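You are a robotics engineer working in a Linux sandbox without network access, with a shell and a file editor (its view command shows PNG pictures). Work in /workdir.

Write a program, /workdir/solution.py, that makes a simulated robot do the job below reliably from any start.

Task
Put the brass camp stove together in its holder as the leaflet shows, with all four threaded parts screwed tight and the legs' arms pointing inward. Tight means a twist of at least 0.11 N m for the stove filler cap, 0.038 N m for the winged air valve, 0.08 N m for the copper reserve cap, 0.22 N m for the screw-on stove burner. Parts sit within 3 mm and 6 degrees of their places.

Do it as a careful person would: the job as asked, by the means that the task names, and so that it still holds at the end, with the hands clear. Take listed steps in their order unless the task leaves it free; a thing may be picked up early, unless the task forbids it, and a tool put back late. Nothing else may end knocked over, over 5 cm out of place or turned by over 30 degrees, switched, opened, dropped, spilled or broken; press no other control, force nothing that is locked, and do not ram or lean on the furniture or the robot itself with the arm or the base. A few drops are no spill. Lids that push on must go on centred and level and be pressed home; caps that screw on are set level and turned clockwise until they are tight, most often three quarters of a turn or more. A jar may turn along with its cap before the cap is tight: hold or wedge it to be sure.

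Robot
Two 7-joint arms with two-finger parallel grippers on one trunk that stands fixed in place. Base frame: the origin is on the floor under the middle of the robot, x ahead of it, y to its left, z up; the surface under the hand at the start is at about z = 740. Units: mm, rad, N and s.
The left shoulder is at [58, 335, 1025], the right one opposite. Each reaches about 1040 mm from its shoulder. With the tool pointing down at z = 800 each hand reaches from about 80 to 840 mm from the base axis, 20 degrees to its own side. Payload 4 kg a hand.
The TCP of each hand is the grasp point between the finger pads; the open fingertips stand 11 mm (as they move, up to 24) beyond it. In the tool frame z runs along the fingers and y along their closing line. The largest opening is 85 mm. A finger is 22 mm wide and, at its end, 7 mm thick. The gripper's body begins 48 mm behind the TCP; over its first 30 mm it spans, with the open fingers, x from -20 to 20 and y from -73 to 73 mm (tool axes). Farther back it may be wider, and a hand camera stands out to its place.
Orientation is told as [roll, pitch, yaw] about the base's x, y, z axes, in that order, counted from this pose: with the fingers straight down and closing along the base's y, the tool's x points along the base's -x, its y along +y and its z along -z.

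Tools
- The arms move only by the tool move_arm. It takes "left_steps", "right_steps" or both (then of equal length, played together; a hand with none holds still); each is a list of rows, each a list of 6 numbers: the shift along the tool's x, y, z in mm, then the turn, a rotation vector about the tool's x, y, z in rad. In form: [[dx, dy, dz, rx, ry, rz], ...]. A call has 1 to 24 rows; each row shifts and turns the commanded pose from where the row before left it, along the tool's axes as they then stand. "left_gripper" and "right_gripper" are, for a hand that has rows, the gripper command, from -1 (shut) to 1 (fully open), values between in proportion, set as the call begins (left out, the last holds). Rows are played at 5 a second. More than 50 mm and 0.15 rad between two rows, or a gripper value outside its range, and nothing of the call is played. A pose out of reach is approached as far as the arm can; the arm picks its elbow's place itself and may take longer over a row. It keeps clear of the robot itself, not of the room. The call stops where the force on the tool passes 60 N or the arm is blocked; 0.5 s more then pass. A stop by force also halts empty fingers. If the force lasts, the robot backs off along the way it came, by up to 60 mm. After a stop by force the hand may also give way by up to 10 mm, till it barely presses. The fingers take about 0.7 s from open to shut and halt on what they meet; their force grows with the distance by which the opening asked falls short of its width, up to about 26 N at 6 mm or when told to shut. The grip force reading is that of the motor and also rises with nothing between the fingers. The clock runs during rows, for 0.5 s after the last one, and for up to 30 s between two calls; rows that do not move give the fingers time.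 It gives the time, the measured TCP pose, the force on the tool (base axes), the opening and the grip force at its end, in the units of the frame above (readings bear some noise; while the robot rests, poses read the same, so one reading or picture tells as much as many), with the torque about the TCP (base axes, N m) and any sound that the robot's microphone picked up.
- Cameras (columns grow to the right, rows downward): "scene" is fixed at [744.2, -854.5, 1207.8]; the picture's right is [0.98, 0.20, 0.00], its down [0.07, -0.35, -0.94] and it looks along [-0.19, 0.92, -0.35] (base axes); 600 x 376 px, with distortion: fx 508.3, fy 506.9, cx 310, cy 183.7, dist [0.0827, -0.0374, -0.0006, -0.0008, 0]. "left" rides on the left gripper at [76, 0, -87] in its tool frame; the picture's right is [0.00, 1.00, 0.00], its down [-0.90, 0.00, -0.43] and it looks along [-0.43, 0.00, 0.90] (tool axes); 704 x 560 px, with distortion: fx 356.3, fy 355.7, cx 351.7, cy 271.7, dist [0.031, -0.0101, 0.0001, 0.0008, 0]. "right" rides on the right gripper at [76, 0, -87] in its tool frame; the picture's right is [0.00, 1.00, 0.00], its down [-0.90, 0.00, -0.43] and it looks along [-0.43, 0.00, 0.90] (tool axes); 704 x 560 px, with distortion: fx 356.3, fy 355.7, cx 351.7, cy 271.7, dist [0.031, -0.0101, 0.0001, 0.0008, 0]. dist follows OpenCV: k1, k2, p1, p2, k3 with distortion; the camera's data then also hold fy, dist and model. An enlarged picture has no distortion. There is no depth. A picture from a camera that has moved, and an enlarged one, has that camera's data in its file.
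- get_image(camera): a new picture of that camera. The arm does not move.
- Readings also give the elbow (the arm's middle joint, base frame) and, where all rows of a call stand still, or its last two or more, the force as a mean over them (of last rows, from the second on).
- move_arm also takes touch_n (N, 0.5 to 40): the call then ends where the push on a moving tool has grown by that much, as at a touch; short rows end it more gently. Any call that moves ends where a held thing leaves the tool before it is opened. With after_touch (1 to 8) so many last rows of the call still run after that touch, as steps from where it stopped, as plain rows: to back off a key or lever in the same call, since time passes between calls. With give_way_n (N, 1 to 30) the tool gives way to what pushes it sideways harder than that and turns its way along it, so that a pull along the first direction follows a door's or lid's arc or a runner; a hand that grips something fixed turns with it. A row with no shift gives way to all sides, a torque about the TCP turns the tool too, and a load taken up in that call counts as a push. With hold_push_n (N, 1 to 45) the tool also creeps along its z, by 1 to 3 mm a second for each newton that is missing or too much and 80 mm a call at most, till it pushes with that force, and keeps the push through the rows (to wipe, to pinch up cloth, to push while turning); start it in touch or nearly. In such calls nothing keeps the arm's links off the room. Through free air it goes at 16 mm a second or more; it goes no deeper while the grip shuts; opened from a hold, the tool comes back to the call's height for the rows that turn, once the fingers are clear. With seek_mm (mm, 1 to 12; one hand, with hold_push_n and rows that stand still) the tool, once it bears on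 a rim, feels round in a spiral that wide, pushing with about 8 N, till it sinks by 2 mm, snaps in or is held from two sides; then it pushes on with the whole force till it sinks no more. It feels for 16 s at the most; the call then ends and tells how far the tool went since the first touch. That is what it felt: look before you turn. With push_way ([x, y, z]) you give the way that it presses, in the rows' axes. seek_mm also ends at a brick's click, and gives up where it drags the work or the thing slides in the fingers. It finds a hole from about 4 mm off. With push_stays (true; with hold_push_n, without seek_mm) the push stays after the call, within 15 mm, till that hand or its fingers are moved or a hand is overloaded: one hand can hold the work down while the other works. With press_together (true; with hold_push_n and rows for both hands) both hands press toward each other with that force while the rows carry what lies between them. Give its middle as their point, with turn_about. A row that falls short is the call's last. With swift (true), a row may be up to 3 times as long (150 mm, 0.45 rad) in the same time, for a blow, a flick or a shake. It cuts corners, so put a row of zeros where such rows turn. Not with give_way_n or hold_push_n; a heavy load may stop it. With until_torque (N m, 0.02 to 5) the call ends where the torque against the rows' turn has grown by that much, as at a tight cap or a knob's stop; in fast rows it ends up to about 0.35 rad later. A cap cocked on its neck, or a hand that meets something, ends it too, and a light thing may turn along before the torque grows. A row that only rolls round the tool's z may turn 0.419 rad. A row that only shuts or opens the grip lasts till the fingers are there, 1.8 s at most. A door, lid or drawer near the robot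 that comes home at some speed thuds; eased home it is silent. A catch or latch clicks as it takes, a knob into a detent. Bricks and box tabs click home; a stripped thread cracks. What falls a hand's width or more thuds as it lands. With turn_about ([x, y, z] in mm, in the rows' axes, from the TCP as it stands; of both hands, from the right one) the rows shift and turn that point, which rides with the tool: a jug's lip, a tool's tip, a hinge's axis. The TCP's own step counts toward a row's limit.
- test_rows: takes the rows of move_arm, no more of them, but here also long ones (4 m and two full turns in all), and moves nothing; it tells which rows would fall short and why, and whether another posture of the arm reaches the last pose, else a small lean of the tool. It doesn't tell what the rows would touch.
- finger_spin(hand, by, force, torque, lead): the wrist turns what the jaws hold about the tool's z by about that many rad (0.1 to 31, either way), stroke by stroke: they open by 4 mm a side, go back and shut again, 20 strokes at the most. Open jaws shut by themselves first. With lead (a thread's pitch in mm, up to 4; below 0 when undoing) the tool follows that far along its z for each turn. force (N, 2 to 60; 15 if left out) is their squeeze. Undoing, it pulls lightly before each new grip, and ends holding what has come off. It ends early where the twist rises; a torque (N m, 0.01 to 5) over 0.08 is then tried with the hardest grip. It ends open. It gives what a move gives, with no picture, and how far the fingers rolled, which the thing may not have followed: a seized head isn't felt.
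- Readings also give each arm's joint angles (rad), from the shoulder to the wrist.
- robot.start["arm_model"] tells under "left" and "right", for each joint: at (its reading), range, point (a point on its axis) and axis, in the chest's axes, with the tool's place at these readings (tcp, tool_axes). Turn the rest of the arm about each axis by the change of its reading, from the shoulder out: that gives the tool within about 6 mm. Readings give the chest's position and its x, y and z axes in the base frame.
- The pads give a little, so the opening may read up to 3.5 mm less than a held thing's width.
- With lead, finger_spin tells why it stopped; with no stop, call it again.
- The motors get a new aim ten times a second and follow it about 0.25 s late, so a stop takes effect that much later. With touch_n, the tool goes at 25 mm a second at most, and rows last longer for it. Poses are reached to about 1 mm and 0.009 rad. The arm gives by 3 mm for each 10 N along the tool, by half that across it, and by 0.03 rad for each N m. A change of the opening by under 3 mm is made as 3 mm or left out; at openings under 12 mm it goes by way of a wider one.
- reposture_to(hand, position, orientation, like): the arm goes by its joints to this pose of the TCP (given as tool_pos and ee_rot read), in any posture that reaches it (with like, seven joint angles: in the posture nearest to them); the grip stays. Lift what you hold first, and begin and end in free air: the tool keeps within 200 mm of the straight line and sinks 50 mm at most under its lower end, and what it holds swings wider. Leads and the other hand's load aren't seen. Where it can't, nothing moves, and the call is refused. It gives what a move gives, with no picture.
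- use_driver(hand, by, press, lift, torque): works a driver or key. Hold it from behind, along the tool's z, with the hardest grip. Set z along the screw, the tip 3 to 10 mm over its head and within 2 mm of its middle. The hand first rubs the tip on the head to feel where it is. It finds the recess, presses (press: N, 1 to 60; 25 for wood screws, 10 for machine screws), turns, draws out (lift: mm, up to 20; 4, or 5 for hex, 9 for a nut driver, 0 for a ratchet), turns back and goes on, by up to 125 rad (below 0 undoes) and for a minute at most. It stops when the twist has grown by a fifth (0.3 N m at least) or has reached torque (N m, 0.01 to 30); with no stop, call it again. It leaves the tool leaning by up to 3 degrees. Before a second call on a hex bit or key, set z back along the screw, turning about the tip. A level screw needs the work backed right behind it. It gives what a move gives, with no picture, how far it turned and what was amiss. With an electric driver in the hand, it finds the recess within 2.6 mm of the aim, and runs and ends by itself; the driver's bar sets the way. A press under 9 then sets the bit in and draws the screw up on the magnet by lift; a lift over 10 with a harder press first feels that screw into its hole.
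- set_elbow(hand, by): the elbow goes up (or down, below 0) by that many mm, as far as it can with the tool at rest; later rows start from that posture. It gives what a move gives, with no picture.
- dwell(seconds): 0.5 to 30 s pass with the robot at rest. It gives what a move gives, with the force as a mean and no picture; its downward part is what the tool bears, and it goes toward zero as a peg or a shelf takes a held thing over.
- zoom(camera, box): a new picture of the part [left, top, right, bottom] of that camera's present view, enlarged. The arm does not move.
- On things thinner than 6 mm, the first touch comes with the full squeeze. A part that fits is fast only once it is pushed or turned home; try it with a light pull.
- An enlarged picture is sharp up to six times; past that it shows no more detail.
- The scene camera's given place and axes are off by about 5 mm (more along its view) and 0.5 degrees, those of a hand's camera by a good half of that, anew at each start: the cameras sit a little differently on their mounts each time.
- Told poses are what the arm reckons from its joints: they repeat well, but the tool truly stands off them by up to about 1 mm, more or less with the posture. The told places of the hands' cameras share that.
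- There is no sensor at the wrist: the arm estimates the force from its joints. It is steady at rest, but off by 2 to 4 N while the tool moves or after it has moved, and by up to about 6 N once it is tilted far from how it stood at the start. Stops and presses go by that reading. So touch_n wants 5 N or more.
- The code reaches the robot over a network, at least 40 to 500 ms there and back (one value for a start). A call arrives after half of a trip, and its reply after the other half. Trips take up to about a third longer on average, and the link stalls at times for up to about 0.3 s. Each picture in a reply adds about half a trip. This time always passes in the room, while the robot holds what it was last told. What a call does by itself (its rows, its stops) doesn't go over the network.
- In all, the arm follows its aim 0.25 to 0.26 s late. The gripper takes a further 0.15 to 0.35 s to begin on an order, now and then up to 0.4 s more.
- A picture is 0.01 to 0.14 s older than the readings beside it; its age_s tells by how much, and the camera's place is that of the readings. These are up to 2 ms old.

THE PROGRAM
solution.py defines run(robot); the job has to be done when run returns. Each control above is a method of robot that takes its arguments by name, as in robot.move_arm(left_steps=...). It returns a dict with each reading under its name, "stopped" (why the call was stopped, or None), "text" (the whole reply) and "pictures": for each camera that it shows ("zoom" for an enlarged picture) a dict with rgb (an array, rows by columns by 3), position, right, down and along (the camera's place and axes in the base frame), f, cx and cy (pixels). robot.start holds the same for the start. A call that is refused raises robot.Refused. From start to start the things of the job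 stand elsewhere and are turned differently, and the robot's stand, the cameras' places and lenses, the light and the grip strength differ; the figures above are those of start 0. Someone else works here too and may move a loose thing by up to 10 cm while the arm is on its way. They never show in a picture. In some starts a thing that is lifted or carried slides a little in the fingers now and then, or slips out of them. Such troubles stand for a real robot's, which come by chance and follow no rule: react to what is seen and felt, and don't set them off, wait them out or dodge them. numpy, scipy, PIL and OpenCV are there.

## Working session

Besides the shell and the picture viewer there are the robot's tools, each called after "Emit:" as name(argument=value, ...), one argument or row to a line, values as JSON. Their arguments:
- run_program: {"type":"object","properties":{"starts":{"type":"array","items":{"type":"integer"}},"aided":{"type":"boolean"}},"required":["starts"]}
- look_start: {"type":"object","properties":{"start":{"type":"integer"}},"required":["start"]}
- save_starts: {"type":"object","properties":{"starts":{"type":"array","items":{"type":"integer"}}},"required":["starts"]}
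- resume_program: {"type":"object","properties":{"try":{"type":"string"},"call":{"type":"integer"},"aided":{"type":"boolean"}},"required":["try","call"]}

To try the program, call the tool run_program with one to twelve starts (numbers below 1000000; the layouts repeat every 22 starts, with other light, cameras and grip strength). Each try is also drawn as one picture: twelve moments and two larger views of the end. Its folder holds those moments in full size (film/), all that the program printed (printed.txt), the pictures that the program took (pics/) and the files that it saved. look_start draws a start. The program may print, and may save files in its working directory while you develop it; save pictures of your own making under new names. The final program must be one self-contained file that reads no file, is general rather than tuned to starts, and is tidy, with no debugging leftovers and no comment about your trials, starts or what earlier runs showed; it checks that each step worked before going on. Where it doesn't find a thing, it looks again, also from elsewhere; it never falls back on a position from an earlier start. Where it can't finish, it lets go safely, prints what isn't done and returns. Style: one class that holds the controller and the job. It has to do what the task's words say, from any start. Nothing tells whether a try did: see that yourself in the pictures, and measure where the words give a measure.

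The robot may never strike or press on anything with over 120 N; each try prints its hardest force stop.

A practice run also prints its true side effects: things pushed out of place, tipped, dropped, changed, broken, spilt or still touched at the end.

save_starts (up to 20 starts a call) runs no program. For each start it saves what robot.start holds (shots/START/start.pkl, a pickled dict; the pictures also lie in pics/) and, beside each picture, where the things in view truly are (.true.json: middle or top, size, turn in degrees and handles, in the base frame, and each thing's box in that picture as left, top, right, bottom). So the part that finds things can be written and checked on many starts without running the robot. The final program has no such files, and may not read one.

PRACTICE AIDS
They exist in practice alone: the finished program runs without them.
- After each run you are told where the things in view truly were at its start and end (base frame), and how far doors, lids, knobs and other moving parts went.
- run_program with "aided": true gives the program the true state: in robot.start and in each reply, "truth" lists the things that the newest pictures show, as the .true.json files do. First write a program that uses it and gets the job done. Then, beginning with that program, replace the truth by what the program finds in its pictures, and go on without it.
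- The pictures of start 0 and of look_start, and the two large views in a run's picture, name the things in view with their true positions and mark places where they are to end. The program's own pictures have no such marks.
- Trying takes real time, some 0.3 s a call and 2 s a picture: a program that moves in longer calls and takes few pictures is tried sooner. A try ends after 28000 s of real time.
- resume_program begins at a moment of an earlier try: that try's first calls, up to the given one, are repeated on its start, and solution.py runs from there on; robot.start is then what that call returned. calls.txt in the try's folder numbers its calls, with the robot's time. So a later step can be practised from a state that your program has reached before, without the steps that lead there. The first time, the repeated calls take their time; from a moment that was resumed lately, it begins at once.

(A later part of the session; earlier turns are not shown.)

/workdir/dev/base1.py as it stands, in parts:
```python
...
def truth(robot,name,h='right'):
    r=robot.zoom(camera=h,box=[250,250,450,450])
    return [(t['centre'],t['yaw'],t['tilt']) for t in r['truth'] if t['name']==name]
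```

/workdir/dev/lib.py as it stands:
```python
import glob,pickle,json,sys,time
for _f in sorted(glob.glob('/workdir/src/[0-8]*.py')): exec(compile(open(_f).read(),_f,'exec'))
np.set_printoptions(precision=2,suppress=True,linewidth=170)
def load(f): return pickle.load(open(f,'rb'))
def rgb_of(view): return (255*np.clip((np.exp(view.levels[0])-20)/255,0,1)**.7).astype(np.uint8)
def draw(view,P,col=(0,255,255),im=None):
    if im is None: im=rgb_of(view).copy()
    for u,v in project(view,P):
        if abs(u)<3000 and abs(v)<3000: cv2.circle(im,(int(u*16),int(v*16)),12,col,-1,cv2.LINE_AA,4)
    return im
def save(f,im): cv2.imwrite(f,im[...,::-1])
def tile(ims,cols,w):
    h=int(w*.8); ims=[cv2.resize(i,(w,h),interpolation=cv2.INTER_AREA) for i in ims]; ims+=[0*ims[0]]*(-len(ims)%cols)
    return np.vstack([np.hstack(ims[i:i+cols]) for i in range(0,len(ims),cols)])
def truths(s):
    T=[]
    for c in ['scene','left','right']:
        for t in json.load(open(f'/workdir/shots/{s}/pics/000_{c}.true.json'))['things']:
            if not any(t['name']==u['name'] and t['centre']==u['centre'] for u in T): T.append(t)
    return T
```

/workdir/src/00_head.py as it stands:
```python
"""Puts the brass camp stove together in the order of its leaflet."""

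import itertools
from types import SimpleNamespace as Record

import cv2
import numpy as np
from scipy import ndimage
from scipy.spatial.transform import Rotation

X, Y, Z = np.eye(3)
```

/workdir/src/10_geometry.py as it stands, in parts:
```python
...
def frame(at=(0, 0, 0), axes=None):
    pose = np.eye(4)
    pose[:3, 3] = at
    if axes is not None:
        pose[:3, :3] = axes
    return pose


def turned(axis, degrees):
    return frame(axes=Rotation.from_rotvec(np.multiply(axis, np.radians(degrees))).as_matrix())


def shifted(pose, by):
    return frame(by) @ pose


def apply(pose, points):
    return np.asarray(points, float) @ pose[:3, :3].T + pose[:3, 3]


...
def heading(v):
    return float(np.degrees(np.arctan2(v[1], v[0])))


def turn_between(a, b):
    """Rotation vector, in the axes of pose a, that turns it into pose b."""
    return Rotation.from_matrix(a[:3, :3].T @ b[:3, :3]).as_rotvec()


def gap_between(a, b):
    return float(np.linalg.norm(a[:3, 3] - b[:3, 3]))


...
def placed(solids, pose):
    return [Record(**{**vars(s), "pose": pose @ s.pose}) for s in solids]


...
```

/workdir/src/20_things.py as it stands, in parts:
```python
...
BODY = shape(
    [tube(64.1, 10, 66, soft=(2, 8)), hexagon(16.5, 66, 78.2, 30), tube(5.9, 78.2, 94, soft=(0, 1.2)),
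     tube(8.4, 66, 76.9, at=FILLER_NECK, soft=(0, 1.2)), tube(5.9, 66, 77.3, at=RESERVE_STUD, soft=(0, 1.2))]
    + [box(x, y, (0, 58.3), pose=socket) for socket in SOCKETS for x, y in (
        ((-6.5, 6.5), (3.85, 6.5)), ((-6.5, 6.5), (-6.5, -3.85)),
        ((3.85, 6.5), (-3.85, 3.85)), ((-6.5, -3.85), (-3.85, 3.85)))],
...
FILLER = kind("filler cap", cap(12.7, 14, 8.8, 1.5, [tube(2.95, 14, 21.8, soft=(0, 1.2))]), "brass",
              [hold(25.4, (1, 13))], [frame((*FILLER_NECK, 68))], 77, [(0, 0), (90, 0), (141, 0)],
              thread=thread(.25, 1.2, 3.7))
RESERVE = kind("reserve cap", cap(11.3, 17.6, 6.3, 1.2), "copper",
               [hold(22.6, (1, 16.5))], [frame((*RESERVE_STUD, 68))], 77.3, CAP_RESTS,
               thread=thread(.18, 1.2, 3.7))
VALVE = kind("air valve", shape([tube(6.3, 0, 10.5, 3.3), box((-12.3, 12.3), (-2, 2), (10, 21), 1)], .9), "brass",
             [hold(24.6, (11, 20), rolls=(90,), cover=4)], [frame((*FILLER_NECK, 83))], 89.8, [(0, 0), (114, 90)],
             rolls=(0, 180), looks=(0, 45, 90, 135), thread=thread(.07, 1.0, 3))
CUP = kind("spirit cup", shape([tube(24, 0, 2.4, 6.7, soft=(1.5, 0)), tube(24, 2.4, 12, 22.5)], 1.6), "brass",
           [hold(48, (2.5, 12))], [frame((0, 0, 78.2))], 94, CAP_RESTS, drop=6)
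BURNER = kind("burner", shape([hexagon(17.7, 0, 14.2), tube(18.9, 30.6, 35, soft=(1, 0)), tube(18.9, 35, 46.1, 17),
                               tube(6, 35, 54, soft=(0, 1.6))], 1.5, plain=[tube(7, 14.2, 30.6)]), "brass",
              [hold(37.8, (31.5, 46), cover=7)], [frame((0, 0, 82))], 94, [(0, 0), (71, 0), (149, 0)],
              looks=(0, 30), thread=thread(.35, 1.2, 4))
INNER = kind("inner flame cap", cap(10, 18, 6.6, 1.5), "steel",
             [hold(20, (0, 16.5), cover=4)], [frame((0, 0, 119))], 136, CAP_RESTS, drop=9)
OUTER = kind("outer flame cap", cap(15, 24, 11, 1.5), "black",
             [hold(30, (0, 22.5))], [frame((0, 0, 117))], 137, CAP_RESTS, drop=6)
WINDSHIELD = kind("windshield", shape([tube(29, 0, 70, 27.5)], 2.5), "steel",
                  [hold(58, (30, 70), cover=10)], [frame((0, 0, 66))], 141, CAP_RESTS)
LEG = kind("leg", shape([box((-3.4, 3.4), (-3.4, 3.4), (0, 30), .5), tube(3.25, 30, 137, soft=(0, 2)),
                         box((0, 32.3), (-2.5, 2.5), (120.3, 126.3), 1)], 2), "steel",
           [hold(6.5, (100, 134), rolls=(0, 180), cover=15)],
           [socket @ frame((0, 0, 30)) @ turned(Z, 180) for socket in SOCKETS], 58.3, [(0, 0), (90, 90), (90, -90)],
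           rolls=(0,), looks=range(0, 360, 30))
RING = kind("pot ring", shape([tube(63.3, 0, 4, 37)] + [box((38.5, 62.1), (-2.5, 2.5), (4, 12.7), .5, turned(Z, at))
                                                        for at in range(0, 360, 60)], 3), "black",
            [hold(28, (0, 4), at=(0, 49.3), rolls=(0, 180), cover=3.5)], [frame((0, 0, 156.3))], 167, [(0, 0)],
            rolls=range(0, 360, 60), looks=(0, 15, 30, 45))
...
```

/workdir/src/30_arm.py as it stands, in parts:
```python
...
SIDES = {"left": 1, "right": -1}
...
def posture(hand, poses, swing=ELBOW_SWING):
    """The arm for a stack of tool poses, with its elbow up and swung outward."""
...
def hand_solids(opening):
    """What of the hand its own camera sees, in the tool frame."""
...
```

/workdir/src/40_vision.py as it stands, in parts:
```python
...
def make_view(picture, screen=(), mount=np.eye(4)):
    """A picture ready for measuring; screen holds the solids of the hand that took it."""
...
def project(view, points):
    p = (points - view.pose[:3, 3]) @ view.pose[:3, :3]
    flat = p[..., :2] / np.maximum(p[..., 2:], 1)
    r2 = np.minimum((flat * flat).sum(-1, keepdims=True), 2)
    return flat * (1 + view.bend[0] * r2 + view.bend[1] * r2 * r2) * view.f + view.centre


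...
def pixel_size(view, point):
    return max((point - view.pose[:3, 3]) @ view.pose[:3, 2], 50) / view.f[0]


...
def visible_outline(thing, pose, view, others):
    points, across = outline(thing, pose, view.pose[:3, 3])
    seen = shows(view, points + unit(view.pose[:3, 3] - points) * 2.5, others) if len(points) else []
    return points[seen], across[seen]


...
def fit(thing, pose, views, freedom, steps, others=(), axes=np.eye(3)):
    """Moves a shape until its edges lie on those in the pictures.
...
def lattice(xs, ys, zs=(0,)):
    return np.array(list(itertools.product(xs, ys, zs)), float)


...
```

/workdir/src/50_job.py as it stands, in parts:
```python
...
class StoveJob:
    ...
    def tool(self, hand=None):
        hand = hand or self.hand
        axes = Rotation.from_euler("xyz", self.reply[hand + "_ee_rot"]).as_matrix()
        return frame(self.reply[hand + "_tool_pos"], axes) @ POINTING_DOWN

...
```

Emit:
run_program(
  starts=[1,5,7,11,13,14,15,16],
  aided=true,
)

```text
start 1: the program ran to its end; ended at 198 s after 142 calls; force stops 0; side effects: none; picture: runs/011_start1/film.png
truly, at the start (base frame, mm): spirit cup middle [422.0, -60.0, 746.0], turned -157.0 degrees; inner flame cap middle [646.0, -144.0, 761.0], turned 150.0 degrees; black outer flame cap middle [582.0, -272.0, 755.0], turned 135.0 degrees; stove windshield middle [374.0, 190.0, 787.0], turned -48.0 degrees; stove leg middle [321.0, 154.0, 820.0], turned -138.0 degrees; stove leg middle [355.0, 118.0, 820.0], turned -138.0 degrees; stove leg middle [388.0, 81.0, 820.0], turned -138.0 degrees; iron pot ring middle [493.0, 245.0, 768.0], turned -48.0 degrees; stove filler cap middle [494.0, -11.0, 751.0], turned -109.0 degrees; winged air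 valve middle [767.0, 53.0, 746.0], turned -84.0 degrees; copper reserve cap middle [739.0, 4.0, 751.0], turned -32.0 degrees; screw-on stove burner middle [444.0, -126.0, 757.0], turned 154.0 degrees; stove frame board middle [427.0, 184.0, 756.0], turned -48.0 degrees; brass stove body middle [575.0, 57.0, 796.0], turned -45.0 degrees; stove leaflet middle [762.0, 316.0, 873.0], turned -32.0 degrees; stove burner board middle [691.0, -148.0, 751.0], turned -34.0 degrees
truly, at the end (base frame, mm): spirit cup middle [422.0, -60.0, 746.0], turned -157.0 degrees; inner flame cap middle [646.0, -144.0, 761.0], turned 150.0 degrees; black outer flame cap middle [582.0, -272.0, 755.0], turned 135.0 degrees; stove windshield middle [374.0, 190.0, 787.0], turned -48.0 degrees; stove leg middle [321.0, 154.0, 820.0], turned -138.0 degrees; stove leg middle [355.0, 118.0, 820.0], turned -138.0 degrees; stove leg middle [388.0, 81.0, 820.0], turned -138.0 degrees; iron pot ring middle [493.0, 245.0, 768.0], turned -48.0 degrees; stove filler cap middle [494.0, -11.0, 751.0], turned -109.0 degrees; winged air valve middle [767.0, 53.0, 746.0], turned -84.0 degrees; copper reserve cap middle [739.0, 4.0, 751.0], turned -32.0 degrees; screw-on stove burner middle [444.0, -126.0, 757.0], turned 154.0 degrees; stove burner board middle [691.0, -148.0, 751.0], turned -34.0 degrees; brass stove body middle [575.0, 57.0, 796.0], turned -45.0 degrees; stove frame board middle [427.0, 184.0, 756.0], turned -48.0 degrees
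real 174 sim 197.1

start 5: the program ran to its end; ended at 248 s after 143 calls; force stops 0; side effects: none; picture: runs/011_start5/film.png
truly, at the start (base frame, mm): spirit cup middle [404.0, 226.0, 758.0], turned -80.0 degrees; inner flame cap middle [234.0, -200.0, 749.0], turned 119.0 degrees; black outer flame cap middle [580.0, -66.0, 752.0], turned 178.0 degrees; stove windshield middle [308.0, -27.0, 775.0], turned -51.0 degrees; stove leg middle [322.0, 216.0, 820.0], turned 179.0 degrees; stove leg middle [320.0, 166.0, 820.0], turned 179.0 degrees; stove leg middle [319.0, 116.0, 820.0], turned 179.0 degrees; iron pot ring middle [509.0, 162.0, 768.0], turned -91.0 degrees; stove filler cap middle [581.0, -192.0, 751.0], turned -129.0 degrees; winged air valve middle [357.0, -290.0, 746.0], turned 24.0 degrees; copper reserve cap middle [471.0, -292.0, 749.0], turned 110.0 degrees; screw-on stove burner middle [569.0, 16.0, 757.0], turned 101.0 degrees; stove burner board middle [410.0, -200.0, 751.0], turned -90.0 degrees; stove frame board middle [419.0, 164.0, 756.0], turned -91.0 degrees; brass stove body middle [447.0, -16.0, 796.0], turned -90.0 degrees; green t-shirt middle [710.0, -384.0, 775.0], its own corners (two of the hem, then the upper outer ends) [[715.0, -303.0, 742.0], [733.0, -379.0, 741.0], [612.0, -400.0, 741.0], [783.0, -323.0, 743.0]], the middle of its top edge [658.0, -476.0, 742.0], 17% lying open
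truly, at the end (base frame, mm): spirit cup middle [404.0, 226.0, 758.0], turned -80.0 degrees; inner flame cap middle [234.0, -200.0, 749.0], turned 119.0 degrees; black outer flame cap middle [580.0, -66.0, 752.0], turned 178.0 degrees; stove windshield middle [308.0, -27.0, 775.0], turned -51.0 degrees; stove leg middle [322.0, 216.0, 820.0], turned 179.0 degrees; stove leg middle [320.0, 166.0, 820.0], turned 179.0 degrees; stove leg middle [319.0, 116.0, 820.0], turned 179.0 degrees; iron pot ring middle [509.0, 162.0, 768.0], turned -91.0 degrees; stove filler cap middle [581.0, -192.0, 751.0], turned -129.0 degrees; winged air valve middle [357.0, -290.0, 746.0], turned 24.0 degrees; copper reserve cap middle [471.0, -292.0, 749.0], turned 110.0 degrees; screw-on stove burner middle [569.0, 16.0, 757.0], turned 101.0 degrees; stove burner board middle [410.0, -200.0, 751.0], turned -90.0 degrees; green t-shirt middle [710.0, -384.0, 775.0], its own corners (two of the hem, then the upper outer ends) [[715.0, -303.0, 742.0], [733.0, -379.0, 741.0], [612.0, -400.0, 741.0], [783.0, -323.0, 743.0]], the middle of its top edge [658.0, -476.0, 742.0], 17% lying open; brass stove body middle [447.0, -16.0, 796.0], turned -90.0 degrees; stove leaflet middle [766.0, 32.0, 873.0], turned -91.0 degrees
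truly, parts that move: light switch rocker turns from -7 (shut) to 7 (open) degrees: 7 at the start, 7 to 7 on the way, 7 at the end
real 201 sim 247.5

start 7: the program ran to its end; ended at 210 s after 142 calls; force stops 0; side effects: none; picture: runs/011_start7/film.png
truly, at the start (base frame, mm): spirit cup middle [586.0, -17.0, 746.0], turned 163.0 degrees; inner flame cap middle [705.0, -168.0, 761.0], turned 90.0 degrees; black outer flame cap middle [979.0, -23.0, 752.0], turned -133.0 degrees; stove windshield middle [529.0, 168.0, 787.0], turned 54.0 degrees; stove leg middle [467.0, 127.0, 820.0], turned -132.0 degrees; stove leg middle [504.0, 93.0, 820.0], turned -132.0 degrees; stove leg middle [541.0, 60.0, 820.0], turned -132.0 degrees; iron pot ring middle [631.0, 232.0, 768.0], turned -42.0 degrees; stove filler cap middle [861.0, 103.0, 751.0], turned 158.0 degrees; winged air valve middle [698.0, -267.0, 746.0], turned -168.0 degrees; copper reserve cap middle [959.0, -143.0, 749.0], turned 11.0 degrees; screw-on stove burner middle [627.0, -130.0, 757.0], turned 56.0 degrees; stove frame board middle [571.0, 166.0, 756.0], turned -42.0 degrees; brass stove body middle [716.0, 57.0, 796.0], turned -45.0 degrees; stove burner board middle [826.0, -147.0, 751.0], turned -44.0 degrees
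truly, at the end (base frame, mm): spirit cup middle [586.0, -17.0, 746.0], turned 163.0 degrees; inner flame cap middle [705.0, -168.0, 761.0], turned 90.0 degrees; black outer flame cap middle [979.0, -23.0, 752.0], turned -133.0 degrees; stove windshield middle [529.0, 168.0, 787.0], turned 54.0 degrees; stove leg middle [467.0, 127.0, 820.0], turned -132.0 degrees; stove leg middle [504.0, 93.0, 820.0], turned -132.0 degrees; stove leg middle [541.0, 60.0, 820.0], turned -132.0 degrees; iron pot ring middle [631.0, 232.0, 768.0], turned -42.0 degrees; stove filler cap middle [861.0, 103.0, 751.0], turned 158.0 degrees; winged air valve middle [698.0, -267.0, 746.0], turned -168.0 degrees; copper reserve cap middle [959.0, -143.0, 749.0], turned 11.0 degrees; screw-on stove burner middle [627.0, -130.0, 757.0], turned 56.0 degrees; stove burner board middle [826.0, -147.0, 751.0], turned -44.0 degrees; brass stove body middle [716.0, 57.0, 796.0], turned -45.0 degrees
real 185 sim 209.4

start 11: the program ran to its end; ended at 206 s after 143 calls; force stops 0; side effects: none; picture: runs/011_start11/film.png
truly, at the start (base frame, mm): spirit cup middle [473.0, 99.0, 758.0], turned -132.0 degrees; inner flame cap middle [785.0, -292.0, 761.0], turned 41.0 degrees; black outer flame cap middle [711.0, -376.0, 752.0], turned -9.0 degrees; stove windshield middle [384.0, -47.0, 782.0], turned -143.0 degrees; stove leg middle [432.0, 25.0, 820.0], turned -130.0 degrees; stove leg middle [471.0, -7.0, 820.0], turned -130.0 degrees; stove leg middle [509.0, -39.0, 820.0], turned -130.0 degrees; iron pot ring middle [591.0, 138.0, 768.0], turned -40.0 degrees; stove filler cap middle [629.0, -286.0, 751.0], turned 42.0 degrees; winged air valve middle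 [562.0, -89.0, 746.0], turned 56.0 degrees; copper reserve cap middle [530.0, -141.0, 749.0], turned 61.0 degrees; screw-on stove burner middle [950.0, -184.0, 757.0], turned 119.0 degrees; stove frame board middle [533.0, 69.0, 756.0], turned -40.0 degrees; brass stove body middle [681.0, -49.0, 796.0], turned -45.0 degrees
truly, at the end (base frame, mm): spirit cup middle [473.0, 99.0, 758.0], turned -132.0 degrees; inner flame cap middle [785.0, -292.0, 761.0], turned 41.0 degrees; black outer flame cap middle [711.0, -376.0, 752.0], turned -9.0 degrees; stove windshield middle [384.0, -47.0, 782.0], turned -143.0 degrees; stove leg middle [432.0, 25.0, 820.0], turned -130.0 degrees; stove leg middle [471.0, -7.0, 820.0], turned -130.0 degrees; stove leg middle [509.0, -39.0, 820.0], turned -130.0 degrees; iron pot ring middle [591.0, 138.0, 768.0], turned -40.0 degrees; stove filler cap middle [629.0, -286.0, 751.0], turned 42.0 degrees; winged air valve middle [562.0, -89.0, 746.0], turned 56.0 degrees; copper reserve cap middle [530.0, -141.0, 749.0], turned 61.0 degrees; screw-on stove burner middle [950.0, -184.0, 757.0], turned 119.0 degrees; stove burner board middle [816.0, -176.0, 751.0], turned -45.0 degrees; brass stove body middle [681.0, -49.0, 796.0], turned -45.0 degrees
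truly, parts that move: light switch rocker turns from -7 (shut) to 7 (open) degrees: 7 at the start, 7 to 7 on the way, 7 at the end
real 180 sim 205.8

start 13: the program ran to its end; ended at 172 s after 143 calls; force stops 0; side effects: none; picture: runs/011_start13/film.png
truly, at the start (base frame, mm): spirit cup middle [381.0, 134.0, 758.0], turned -177.0 degrees; inner flame cap middle [569.0, -248.0, 749.0], turned 11.0 degrees; black outer flame cap middle [568.0, -81.0, 758.0], turned -36.0 degrees; stove windshield middle [357.0, -50.0, 781.0], turned 24.0 degrees; stove leg middle [295.0, 109.0, 820.0], turned -132.0 degrees; stove leg middle [332.0, 75.0, 820.0], turned -132.0 degrees; stove leg middle [369.0, 42.0, 820.0], turned -132.0 degrees; iron pot ring middle [458.0, 215.0, 768.0], turned -42.0 degrees; stove filler cap middle [424.0, -91.0, 751.0], turned 103.0 degrees; winged air valve middle [509.0, -210.0, 746.0], turned -75.0 degrees; copper reserve cap middle [498.0, -144.0, 749.0], turned -118.0 degrees; screw-on stove burner middle [839.0, -105.0, 758.0], turned -177.0 degrees; stove frame board middle [398.0, 148.0, 756.0], turned -42.0 degrees; brass stove body middle [575.0, 57.0, 796.0], turned -45.0 degrees; stove burner board middle [678.0, -97.0, 751.0], turned -44.0 degrees; stove leaflet middle [752.0, 262.0, 873.0], turned -50.0 degrees
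truly, at the end (base frame, mm): spirit cup middle [381.0, 134.0, 758.0], turned -177.0 degrees; inner flame cap middle [569.0, -248.0, 749.0], turned 11.0 degrees; black outer flame cap middle [568.0, -81.0, 758.0], turned -36.0 degrees; stove windshield middle [357.0, -50.0, 781.0], turned 24.0 degrees; stove leg middle [295.0, 109.0, 820.0], turned -132.0 degrees; stove leg middle [332.0, 75.0, 820.0], turned -132.0 degrees; stove leg middle [369.0, 42.0, 820.0], turned -132.0 degrees; iron pot ring middle [458.0, 215.0, 768.0], turned -42.0 degrees; stove filler cap middle [424.0, -91.0, 751.0], turned 103.0 degrees; winged air valve middle [509.0, -210.0, 746.0], turned -75.0 degrees; copper reserve cap middle [498.0, -144.0, 749.0], turned -118.0 degrees; screw-on stove burner middle [839.0, -105.0, 758.0], turned -177.0 degrees; stove burner board middle [678.0, -97.0, 751.0], turned -44.0 degrees; brass stove body middle [575.0, 57.0, 796.0], turned -45.0 degrees; stove frame board middle [398.0, 148.0, 756.0], turned -42.0 degrees
real 163 sim 171.8

start 14: the program ran to its end; ended at 215 s after 143 calls; force stops 0; side effects: none; picture: runs/011_start14/film.png
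truly, at the start (base frame, mm): spirit cup middle [439.0, -160.0, 746.0], turned -57.0 degrees; inner flame cap middle [629.0, 69.0, 749.0], turned 77.0 degrees; black outer flame cap middle [491.0, -80.0, 752.0], turned -82.0 degrees; stove windshield middle [407.0, 93.0, 787.0], turned -47.0 degrees; stove leg middle [354.0, 58.0, 820.0], turned -137.0 degrees; stove leg middle [388.0, 21.0, 820.0], turned -137.0 degrees; stove leg middle [422.0, -16.0, 820.0], turned -137.0 degrees; iron pot ring middle [526.0, 148.0, 768.0], turned -47.0 degrees; stove filler cap middle [841.0, -91.0, 751.0], turned -81.0 degrees; winged air valve middle [524.0, -149.0, 746.0], turned -23.0 degrees; copper reserve cap middle [690.0, -114.0, 751.0], turned -135.0 degrees; screw-on stove burner middle [579.0, -316.0, 757.0], turned 1.0 degrees; stove frame board middle [460.0, 87.0, 756.0], turned -47.0 degrees; brass stove body middle [610.0, -49.0, 796.0], turned -45.0 degrees
truly, at the end (base frame, mm): spirit cup middle [439.0, -160.0, 746.0], turned -57.0 degrees; inner flame cap middle [629.0, 69.0, 749.0], turned 77.0 degrees; black outer flame cap middle [491.0, -80.0, 752.0], turned -82.0 degrees; stove windshield middle [407.0, 93.0, 787.0], turned -47.0 degrees; stove leg middle [354.0, 58.0, 820.0], turned -137.0 degrees; stove leg middle [388.0, 21.0, 820.0], turned -137.0 degrees; stove leg middle [422.0, -16.0, 820.0], turned -137.0 degrees; iron pot ring middle [526.0, 148.0, 768.0], turned -47.0 degrees; stove filler cap middle [841.0, -91.0, 751.0], turned -81.0 degrees; winged air valve middle [524.0, -149.0, 746.0], turned -23.0 degrees; copper reserve cap middle [690.0, -114.0, 751.0], turned -135.0 degrees; screw-on stove burner middle [579.0, -316.0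, 757.0], turned 1.0 degrees; stove burner board middle [720.0, -213.0, 751.0], turned -44.0 degrees; brass stove body middle [610.0, -49.0, 796.0], turned -45.0 degrees
truly, parts that move: light switch rocker turns from -7 (shut) to 7 (open) degrees: 7 at the start, 7 to 7 on the way, 7 at the end
real 183 sim 214.2

start 15: the program ran to its end; ended at 195 s after 145 calls; force stops 0; side effects: none; picture: runs/011_start15/film.png
truly, at the start (base frame, mm): spirit cup middle [514.0, -67.0, 746.0], turned 133.0 degrees; inner flame cap middle [643.0, -211.0, 749.0], turned -171.0 degrees; black outer flame cap middle [809.0, -144.0, 764.0], turned 53.0 degrees; stove windshield middle [393.0, 5.0, 782.0], turned -61.0 degrees; stove leg middle [382.0, 132.0, 820.0], turned -132.0 degrees; stove leg middle [419.0, 99.0, 820.0], turned -132.0 degrees; stove leg middle [456.0, 65.0, 820.0], turned -132.0 degrees; iron pot ring middle [545.0, 239.0, 768.0], turned -42.0 degrees; stove filler cap middle [855.0, -25.0, 763.0], turned -153.0 degrees; winged air valve middle [698.0, 173.0, 746.0], turned -130.0 degrees; copper reserve cap middle [798.0, 35.0, 761.0], turned 104.0 degrees; screw-on stove burner middle [750.0, -243.0, 757.0], turned -165.0 degrees; stove frame board middle [485.0, 172.0, 756.0], turned -42.0 degrees; brass stove body middle [645.0, 57.0, 796.0], turned -45.0 degrees; stove leaflet middle [895.0, 258.0, 873.0], turned -46.0 degrees
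truly, at the end (base frame, mm): spirit cup middle [514.0, -67.0, 746.0], turned 133.0 degrees; inner flame cap middle [643.0, -211.0, 749.0], turned -171.0 degrees; black outer flame cap middle [809.0, -144.0, 764.0], turned 53.0 degrees; stove windshield middle [393.0, 5.0, 782.0], turned -61.0 degrees; stove leg middle [382.0, 132.0, 820.0], turned -132.0 degrees; stove leg middle [419.0, 99.0, 820.0], turned -132.0 degrees; stove leg middle [456.0, 65.0, 820.0], turned -132.0 degrees; iron pot ring middle [545.0, 239.0, 768.0], turned -42.0 degrees; stove filler cap middle [855.0, -25.0, 763.0], turned -153.0 degrees; winged air valve middle [698.0, 173.0, 746.0], turned -130.0 degrees; copper reserve cap middle [798.0, 35.0, 761.0], turned 104.0 degrees; screw-on stove burner middle [750.0, -243.0, 757.0], turned -165.0 degrees; stove burner board middle [750.0, -99.0, 751.0], turned -45.0 degrees; brass stove body middle [645.0, 57.0, 796.0], turned -45.0 degrees; green t-shirt middle [1092.0, -17.0, 775.0], its own corners (two of the hem, then the upper outer ends) [[1038.0, 43.0, 742.0], [1104.0, 2.0, 741.0], [1034.0, -98.0, 741.0], [1101.0, 78.0, 743.0]], the middle of its top edge [1120.0, -119.0, 742.0], 17% lying open
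real 176 sim 194.8

start 16: the program ran to its end; ended at 223 s after 146 calls; force stops 0; side effects: none; picture: runs/011_start16/film.png
truly, at the start (base frame, mm): spirit cup middle [368.0, -14.0, 746.0], turned -116.0 degrees; inner flame cap middle [461.0, -61.0, 749.0], turned -123.0 degrees; black outer flame cap middle [655.0, -260.0, 757.0], turned -35.0 degrees; stove windshield middle [356.0, 186.0, 787.0], turned -47.0 degrees; stove leg middle [303.0, 150.0, 820.0], turned -137.0 degrees; stove leg middle [337.0, 114.0, 820.0], turned -137.0 degrees; stove leg middle [372.0, 77.0, 820.0], turned -137.0 degrees; iron pot ring middle [474.0, 243.0, 768.0], turned -47.0 degrees; stove filler cap middle [776.0, -187.0, 751.0], turned -38.0 degrees; winged air valve middle [692.0, 137.0, 746.0], turned -33.0 degrees; copper reserve cap middle [509.0, -17.0, 749.0], turned -21.0 degrees; screw-on stove burner middle [424.0, 9.0, 757.0], turned 166.0 degrees; brass stove body middle [575.0, 57.0, 796.0], turned -45.0 degrees; stove frame board middle [409.0, 181.0, 756.0], turned -47.0 degrees; stove burner board middle [702.0, -102.0, 751.0], turned -44.0 degrees
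truly, at the end (base frame, mm): spirit cup middle [368.0, -14.0, 746.0], turned -116.0 degrees; inner flame cap middle [461.0, -61.0, 749.0], turned -123.0 degrees; black outer flame cap middle [655.0, -260.0, 757.0], turned -35.0 degrees; stove windshield middle [356.0, 186.0, 787.0], turned -47.0 degrees; stove leg middle [303.0, 150.0, 820.0], turned -137.0 degrees; stove leg middle [337.0, 114.0, 820.0], turned -137.0 degrees; stove leg middle [372.0, 77.0, 820.0], turned -137.0 degrees; iron pot ring middle [474.0, 243.0, 768.0], turned -47.0 degrees; stove filler cap middle [776.0, -187.0, 751.0], turned -38.0 degrees; winged air valve middle [692.0, 137.0, 746.0], turned -33.0 degrees; copper reserve cap middle [509.0, -17.0, 749.0], turned -21.0 degrees; screw-on stove burner middle [424.0, 9.0, 757.0], turned 166.0 degrees; stove burner board middle [702.0, -102.0, 751.0], turned -44.0 degrees; brass stove body middle [575.0, 57.0, 796.0], turned -45.0 degrees; stove frame board middle [409.0, 181.0, 756.0], turned -47.0 degrees
real 192 sim 222.7
```

```bash
cd /workdir; cat >> dev/lib.py <<'E'
NAMES = {'stove filler cap': FILLER, 'copper reserve cap': RESERVE, 'winged air valve': VALVE, 'spirit cup': CUP,
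         'screw-on stove burner': BURNER, 'inner flame cap': INNER, 'black outer flame cap': OUTER,
         'stove windshield': WINDSHIELD, 'stove leg': LEG, 'iron pot ring': RING}
RUNS={s:f'/workdir/runs/011_start{s}' for s in (1,5,7,11,13,14,15,16)}; RUNS[0]='/workdir/runs/010_start0'
def picture(f):
    j=json.load(open(f[:-4]+'.json')); j={k:(np.array(v) if isinstance(v,list) else v) for k,v in j.items()}
    j['rgb']=cv2.imread(f)[...,::-1].copy(); return j
def run_views(d,keep=lambda l:True,mounted=False):
    L=load(d+'/log.pkl'); F=sorted(glob.glob(d+'/pics/*_zoom.png'),key=lambda f:int(f.split('/')[-1].split('_')[0]))[-len(L):]; out=[]
    for i,(l,f) in enumerate(zip(L,F)):
        l['index']=i
        if keep(l):
            v=make_view(picture(f),placed(hand_solids(l['opening']),l['tool']),l['mount'] if mounted else np.eye(4)); v.hand=l['hand']; v.tag=l['tag']; v.tool=l['tool']; v.log=l; out.append(v)
    return out
def start_views(d):
    return [make_view(picture(f'{d}/pics/000_{c}.png')) for c in ('scene','left','right')]
E
cat runs/011_start7/pics/000_left.json; cat > /tmp/t4.py <<'E'
exec(open('/workdir/dev/lib.py').read())
V=run_views(RUNS[7],lambda l:l['tag'] in('over','cal'))
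save('/tmp/a.png',tile([rgb_of(v) for v in V],5,340))
E
python3 /tmp/t4.py
```

```text
{"position": [358.2, 148.0, 1189.6], "right": [0.001, 1.0, -0.0011], "down": [0.9022, -0.0004, 0.4315], "along": [0.4315, -0.0014, -0.9022], "f": 356.3, "cx": 351.7, "cy": 271.7, "fy": 355.7, "dist": [0.031, -0.0101, 0.0001, 0.0008, 0], "model": "radial", "age_s": 0.024}
```

View /tmp/a.png

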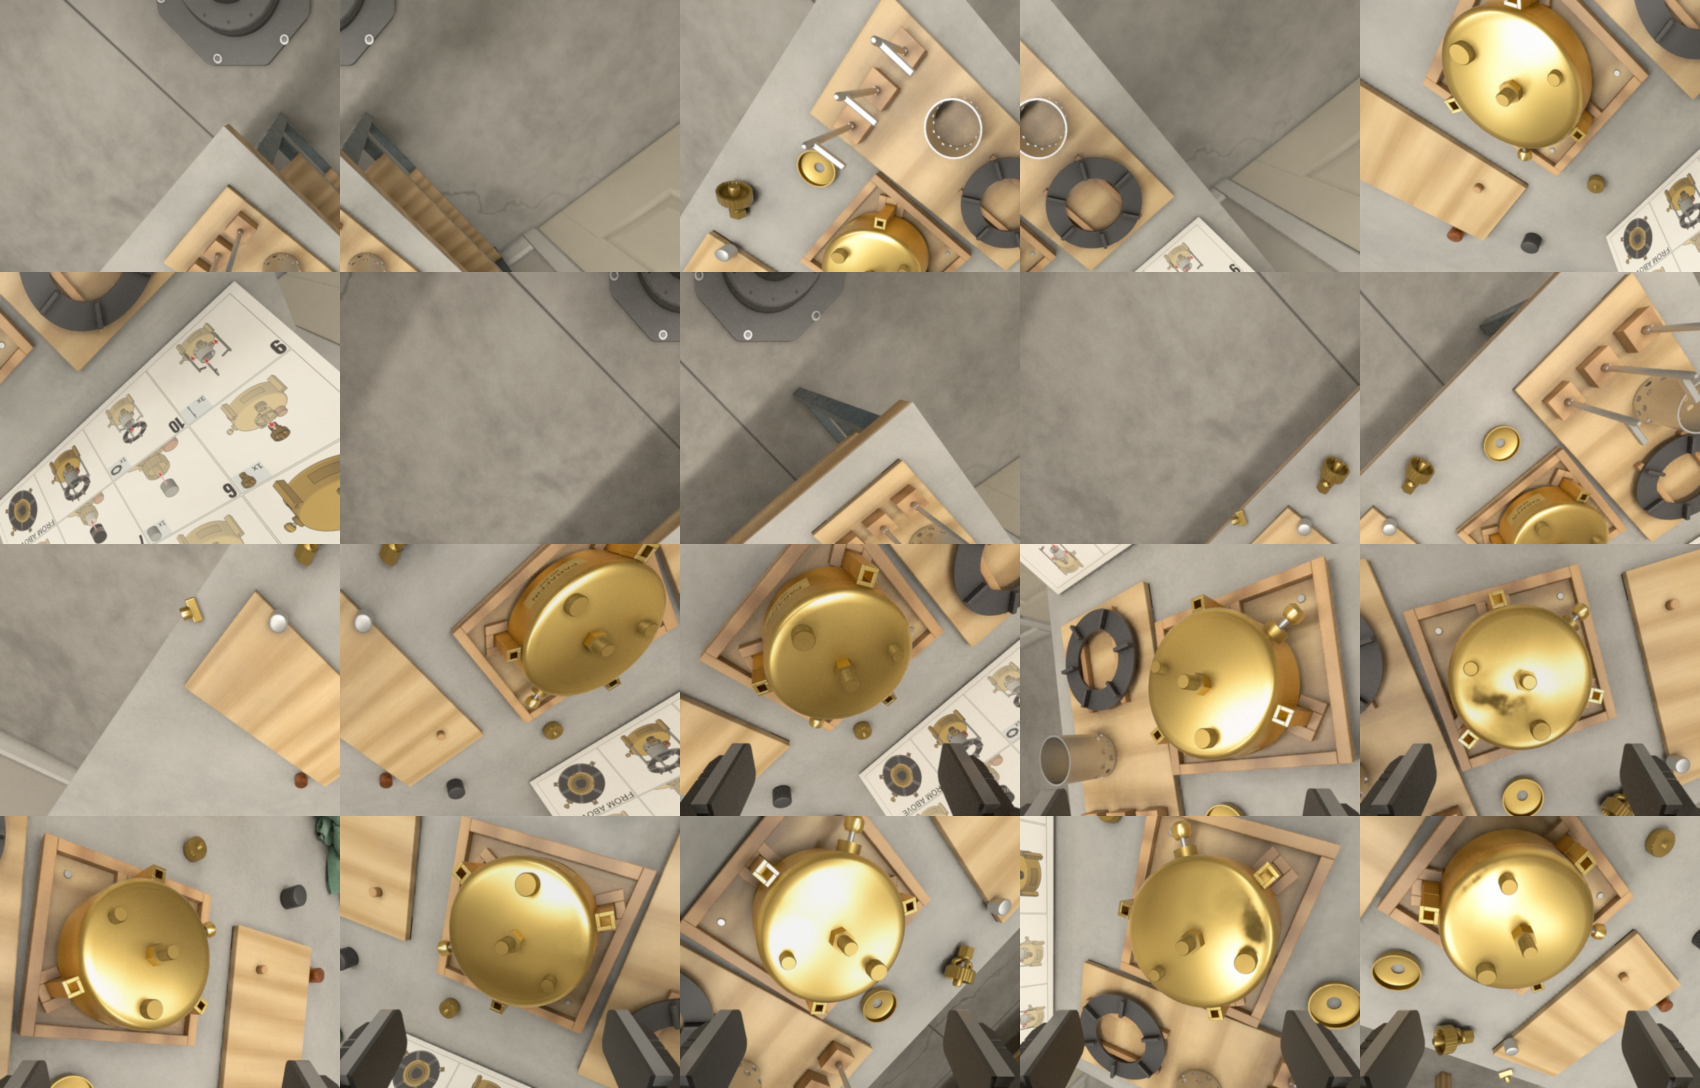

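```bash
cd /workdir; sed -i 's/^from scipy import ndimage/from scipy import ndimage, optimize/' src/00_head.py; cat >> src/40_vision.py <<'E'


def calibrate(views, body):
    """The body's pose and how each camera sits on its mount, from pictures of the body from many sides."""
    marks = lattice((-60, 60), (-60, 60), (50, 90))
    fits = [fit(BODY, body, [view], (6, 6, 6, 1, 1, 2), (2.5, 1.8, 1.2, .8, .5, .4, .3)) for view in views]
    seen = [project(view, apply(found.pose, marks)) for view, found in zip(views, fits)]

    def unpack(x):
        mounts = {hand: frame(m[:3], Rotation.from_rotvec(m[3:] / 400).as_matrix())
                  for hand, m in zip(SIDES, x[3:].reshape(2, 6))}
        for view in views:
            view.pose = view.told @ mounts[view.hand]
        return shifted(body, (*x[:2], 0)) @ turned(Z, x[2]), mounts

    def misses(x):
        points = apply(unpack(x)[0], marks)
        return np.concatenate([x / 12] + [(project(view, points) - uv).ravel() * pixel_size(view, points[0])
                                          * found.share for view, found, uv in zip(views, fits, seen)])

    return unpack(optimize.least_squares(misses, np.zeros(15), loss="soft_l1", f_scale=.4).x)
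E
cat > /tmp/t5.py <<'E'
exec(open('/workdir/dev/lib.py').read())
C={}
for s,d in RUNS.items():
    T={t['name']:t for t in load(d+'/truth.pkl')}; B=T['brass stove body']; tb=frame(B['centre'])@turned(Z,B['yaw'])@frame((-6.1,-6.75,-47))
    V=run_views(d,lambda l:l['tag']=='cal'); t0=time.time()
    b,m=calibrate(V,shifted(tb,(2,-2,0))@turned(Z,1.5)); t1=time.time()-t0
    b2,m2=calibrate(V,b)
    F=[fit(BODY,b2,[v],(2,2,.01,.01,.01,1),(.8,.5,.3,.3)) for v in V]
    print(s,round(t1,1),(b2-tb)[:2,3],round(heading(b2[:3,0])-B['yaw'],2),'again',(b2-b)[:2,3],[np.r_[m2[h][:3,3],Rotation.from_matrix(m2[h][:3,:3]).as_rotvec()*1e3].round(1).tolist() for h in SIDES],'res',[round(gap_between(f.pose,b2),2) for f in F],round(min(f.share for f in F),2))
    C[s]=(b2,m2)
pickle.dump(C,open('/workdir/dev/cal.pkl','wb'))
E
python3 /tmp/t5.py
```

```text
1 0.5 [-0.42  0.43] 1.07 again [-0.01  0.  ] [[-0.2, 0.4, -2.9, -7.6, 9.2, -10.6], [-2.7, -1.2, -0.1, -5.3, 12.7, -12.4]] res [1.2, 1.01, 0.79, 0.53, 1.1, 0.52, 0.43, 2.86] 0.63
5 0.5 [-0.58 -0.02] 0.06 again [-0.  0.] [[1.3, -0.8, -0.2, -3.8, -0.4, -4.6], [-0.2, 2.0, 5.3, -6.2, -3.4, 0.1]] res [0.08, 0.55, 0.23, 0.07, 0.54, 0.16, 0.26, 0.24] 0.67
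7 0.5 [ 0.2  -0.49] 0.28 again [-0.01  0.01] [[2.1, 3.0, 5.2, -7.7, 2.0, -4.8], [1.6, 0.9, -4.6, 4.4, 2.1, -0.6]] res [1.28, 0.35, 0.16, 0.63, 0.45, 0.19, 0.49, 0.41] 0.49
11 0.5 [-1.75 -0.7 ] 0.43 again [0.05 0.02] [[-2.0, 2.0, 1.7, -2.9, -2.2, -5.9], [-2.9, 0.8, 3.4, 5.5, 3.0, -8.5]] res [1.94, 0.91, 0.43, 1.03, 1.44, 0.41, 0.11, 1.12] 0.41
13 0.5 [-0.82 -0.76] -0.4 again [-0.  0.] [[1.5, -0.3, -0.8, -2.4, -7.8, -1.9], [1.0, -1.8, 1.8, -2.5, -1.6, 9.7]] res [0.53, 0.39, 0.31, 0.39, 0.28, 0.17, 0.25, 1.23] 0.68
14 0.5 [-0.11  0.18] 0.09 again [-0.  0.] [[1.3, -1.7, -0.2, 4.1, 1.8, -4.2], [1.7, -1.4, -4.5, -4.9, 2.3, 0.3]] res [0.24, 0.03, 0.13, 0.18, 0.47, 0.27, 0.19, 0.45] 0.51
15 0.5 [-0.19 -1.09] 0.42 again [-0.  0.] [[2.4, 1.5, -3.9, -6.0, 1.7, -6.3], [-2.5, 2.3, 1.4, -6.5, 4.9, -3.8]] res [0.5, 0.35, 0.33, 0.12, 1.02, 0.32, 0.55, 0.21] 0.48
16 0.5 [-0.66 -0.3 ] 0.16 again [-0.01 -0.04] [[-1.8, -2.0, -1.2, -3.6, 2.3, -2.5], [0.3, -2.4, 5.5, -5.9, 8.4, -2.9]] res [0.23, 0.12, 0.25, 0.22, 0.24, 0.28, 0.06, 0.29] 0.58
0 0.5 [-0.27 -0.77] 0.12 again [-0.  0.] [[-2.9, 1.2, -0.6, -5.0, 5.0, -0.5], [-3.2, -0.0, 2.2, -4.2, 4.4, -3.9]] res [0.67, 0.33, 0.12, 0.2, 0.05, 0.21, 0.4, 0.1] 0.63
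```

```bash
cd /workdir; sed -i 's|return np.concatenate(\[x / 12\] + |return np.concatenate([x[3:] / 5] + |' src/40_vision.py; cat > /tmp/t6.py <<'E'
exec(open('/workdir/dev/lib.py').read())
ims=[]
for s in (1,11):
    d=RUNS[s]
    T={t['name']:t for t in load(d+'/truth.pkl')}; B=T['brass stove body']; tb=frame(B['centre'])@turned(Z,B['yaw'])@frame((-6.1,-6.75,-47))
    V=run_views(d,lambda l:l['tag']=='cal')
    b,m=calibrate(V,tb); print((b-tb)[:2,3],heading(b[:3,0]),[np.r_[m[h][:3,3],Rotation.from_matrix(m[h][:3,:3]).as_rotvec()*1e3].round(1).tolist() for h in SIDES])
    for v in V:
        f=fit(BODY,b,[v],(6,6,6,1,1,2),(2.5,1.8,1.2,.8,.5,.4,.3)); mid=Z*66
        print(v.hand,v.tool[:3,3].round(),posture(v.hand,v.tool[None]).joints[0],'|',apply(f.pose,mid)-apply(b,mid),np.degrees(turn_between(b,f.pose)),round(f.share,2))
        if s==1: ims.append(draw(v,visible_outline(BODY,b,v,[])[0]))
save('/tmp/a.png',tile([ims[0],ims[7]],2,704))
E
python3 /tmp/t6.py
```

```text
[-0.46  0.44] -44.52556240058748 [[1.0, 0.7, -2.8, -6.3, 3.2, -1.8], [-1.4, -0.7, -0.1, -3.2, 5.8, -4.0]]
right [593.  30. 938.] [ 0.35  1.03 -0.34  0.61 -0.05  1.62  2.59] | [-0.64  0.85 -0.06] [ 0.43 -0.29 -0.07] 0.74
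right [539.  83. 939.] [ 0.74  0.9  -0.37  0.89  0.63  1.48  1.55] | [-0.88  0.62  0.3 ] [-0.24  0.08 -0.23] 0.72
right [566.  56. 946.] [ 0.53  0.9  -0.36  0.81  0.29  1.47  0.26] | [-0.77  0.32  0.2 ] [ 0.36  0.18 -0.02] 0.79
right [593.  30. 939.] [ 0.35  1.03 -0.34  0.61 -0.05  1.62 -0.54] | [-0.44 -0.13  0.22] [0.07 0.12 0.03] 0.74
left [540.  84. 938.] [-0.01  0.5  -0.6   1.72  0.28  0.67  0.89] | [ 1.25  0.32 -0.26] [ 0.11  0.23 -0.  ] 0.73
left [592.  83. 939.] [ 0.14  0.9  -0.37  0.89 -0.04  1.53  0.14] | [ 0.57 -0.34  0.01] [ 0.19 -0.05 -0.08] 0.75
left [566.  19. 939.] [ 0.58  0.97 -0.35  0.73  0.53  1.73  0.24] | [ 0.25 -0.34  0.38] [-0.11 -0.38  0.14] 0.73
left [566.  95. 939.] [-0.03  0.65 -0.47  1.43 -0.06  0.99 -1.88] | [ 2.71 -1.07  0.21] [ 0.14 -0.07  0.04] 0.77
[-1.81 -0.71] -44.792086560448915 [[-1.5, 1.9, 1.5, -3.6, -4.2, -2.8], [-2.6, 0.6, 3.3, 4.5, 1.3, -4.8]]
right [646. -76. 939.] [ 0.09  0.69 -0.45  1.34  0.2   0.84  2.63] | [-1.02 -0.32 -0.55] [-1.27  0.65  0.14] 0.6
right [672. -49. 946.] [ 0.36  1.03 -0.33  0.52  0.29  1.61  1.06] | [-0.55  0.42 -0.14] [ 0.25  0.84 -0.01] 0.65
right [ 671. -158.  966.] [-0.21  0.86 -0.38  1.06 -0.43  1.25  0.62] | [-0.13 -0.7   0.93] [-0.13 -0.16  0.07] 0.63
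right [672. -50. 946.] [ 0.35  1.04 -0.33  0.5   0.28  1.63 -0.51] | [-0.4  -0.94 -0.37] [-0.07 -0.35 -0.05] 0.67
left [646. -21. 939.] [ 0.3   0.77 -0.41  1.17  0.26  0.91  1.41] | [0.94 1.29 0.47] [-0.46  0.25  0.11] 0.71
left [672. -13. 939.] [ 0.26  0.98 -0.35  0.72 -0.03  1.32 -0.43] | [0.54 0.46 0.93] [ 0.55  0.31 -0.09] 0.72
left [ 554.   69. 1034.] [-0.32  0.33 -0.85  1.86  0.04  0.39 -1.49] | [ 0.08 -0.01  0.09] [-0.28  0.13 -0.1 ] 0.8
left [634. -50. 940.] [ 0.51  0.82 -0.39  1.06  0.59  1.09 -2.01] | [ 1.29 -0.34 -0.36] [-0.09  1.07 -0.03] 0.66
```

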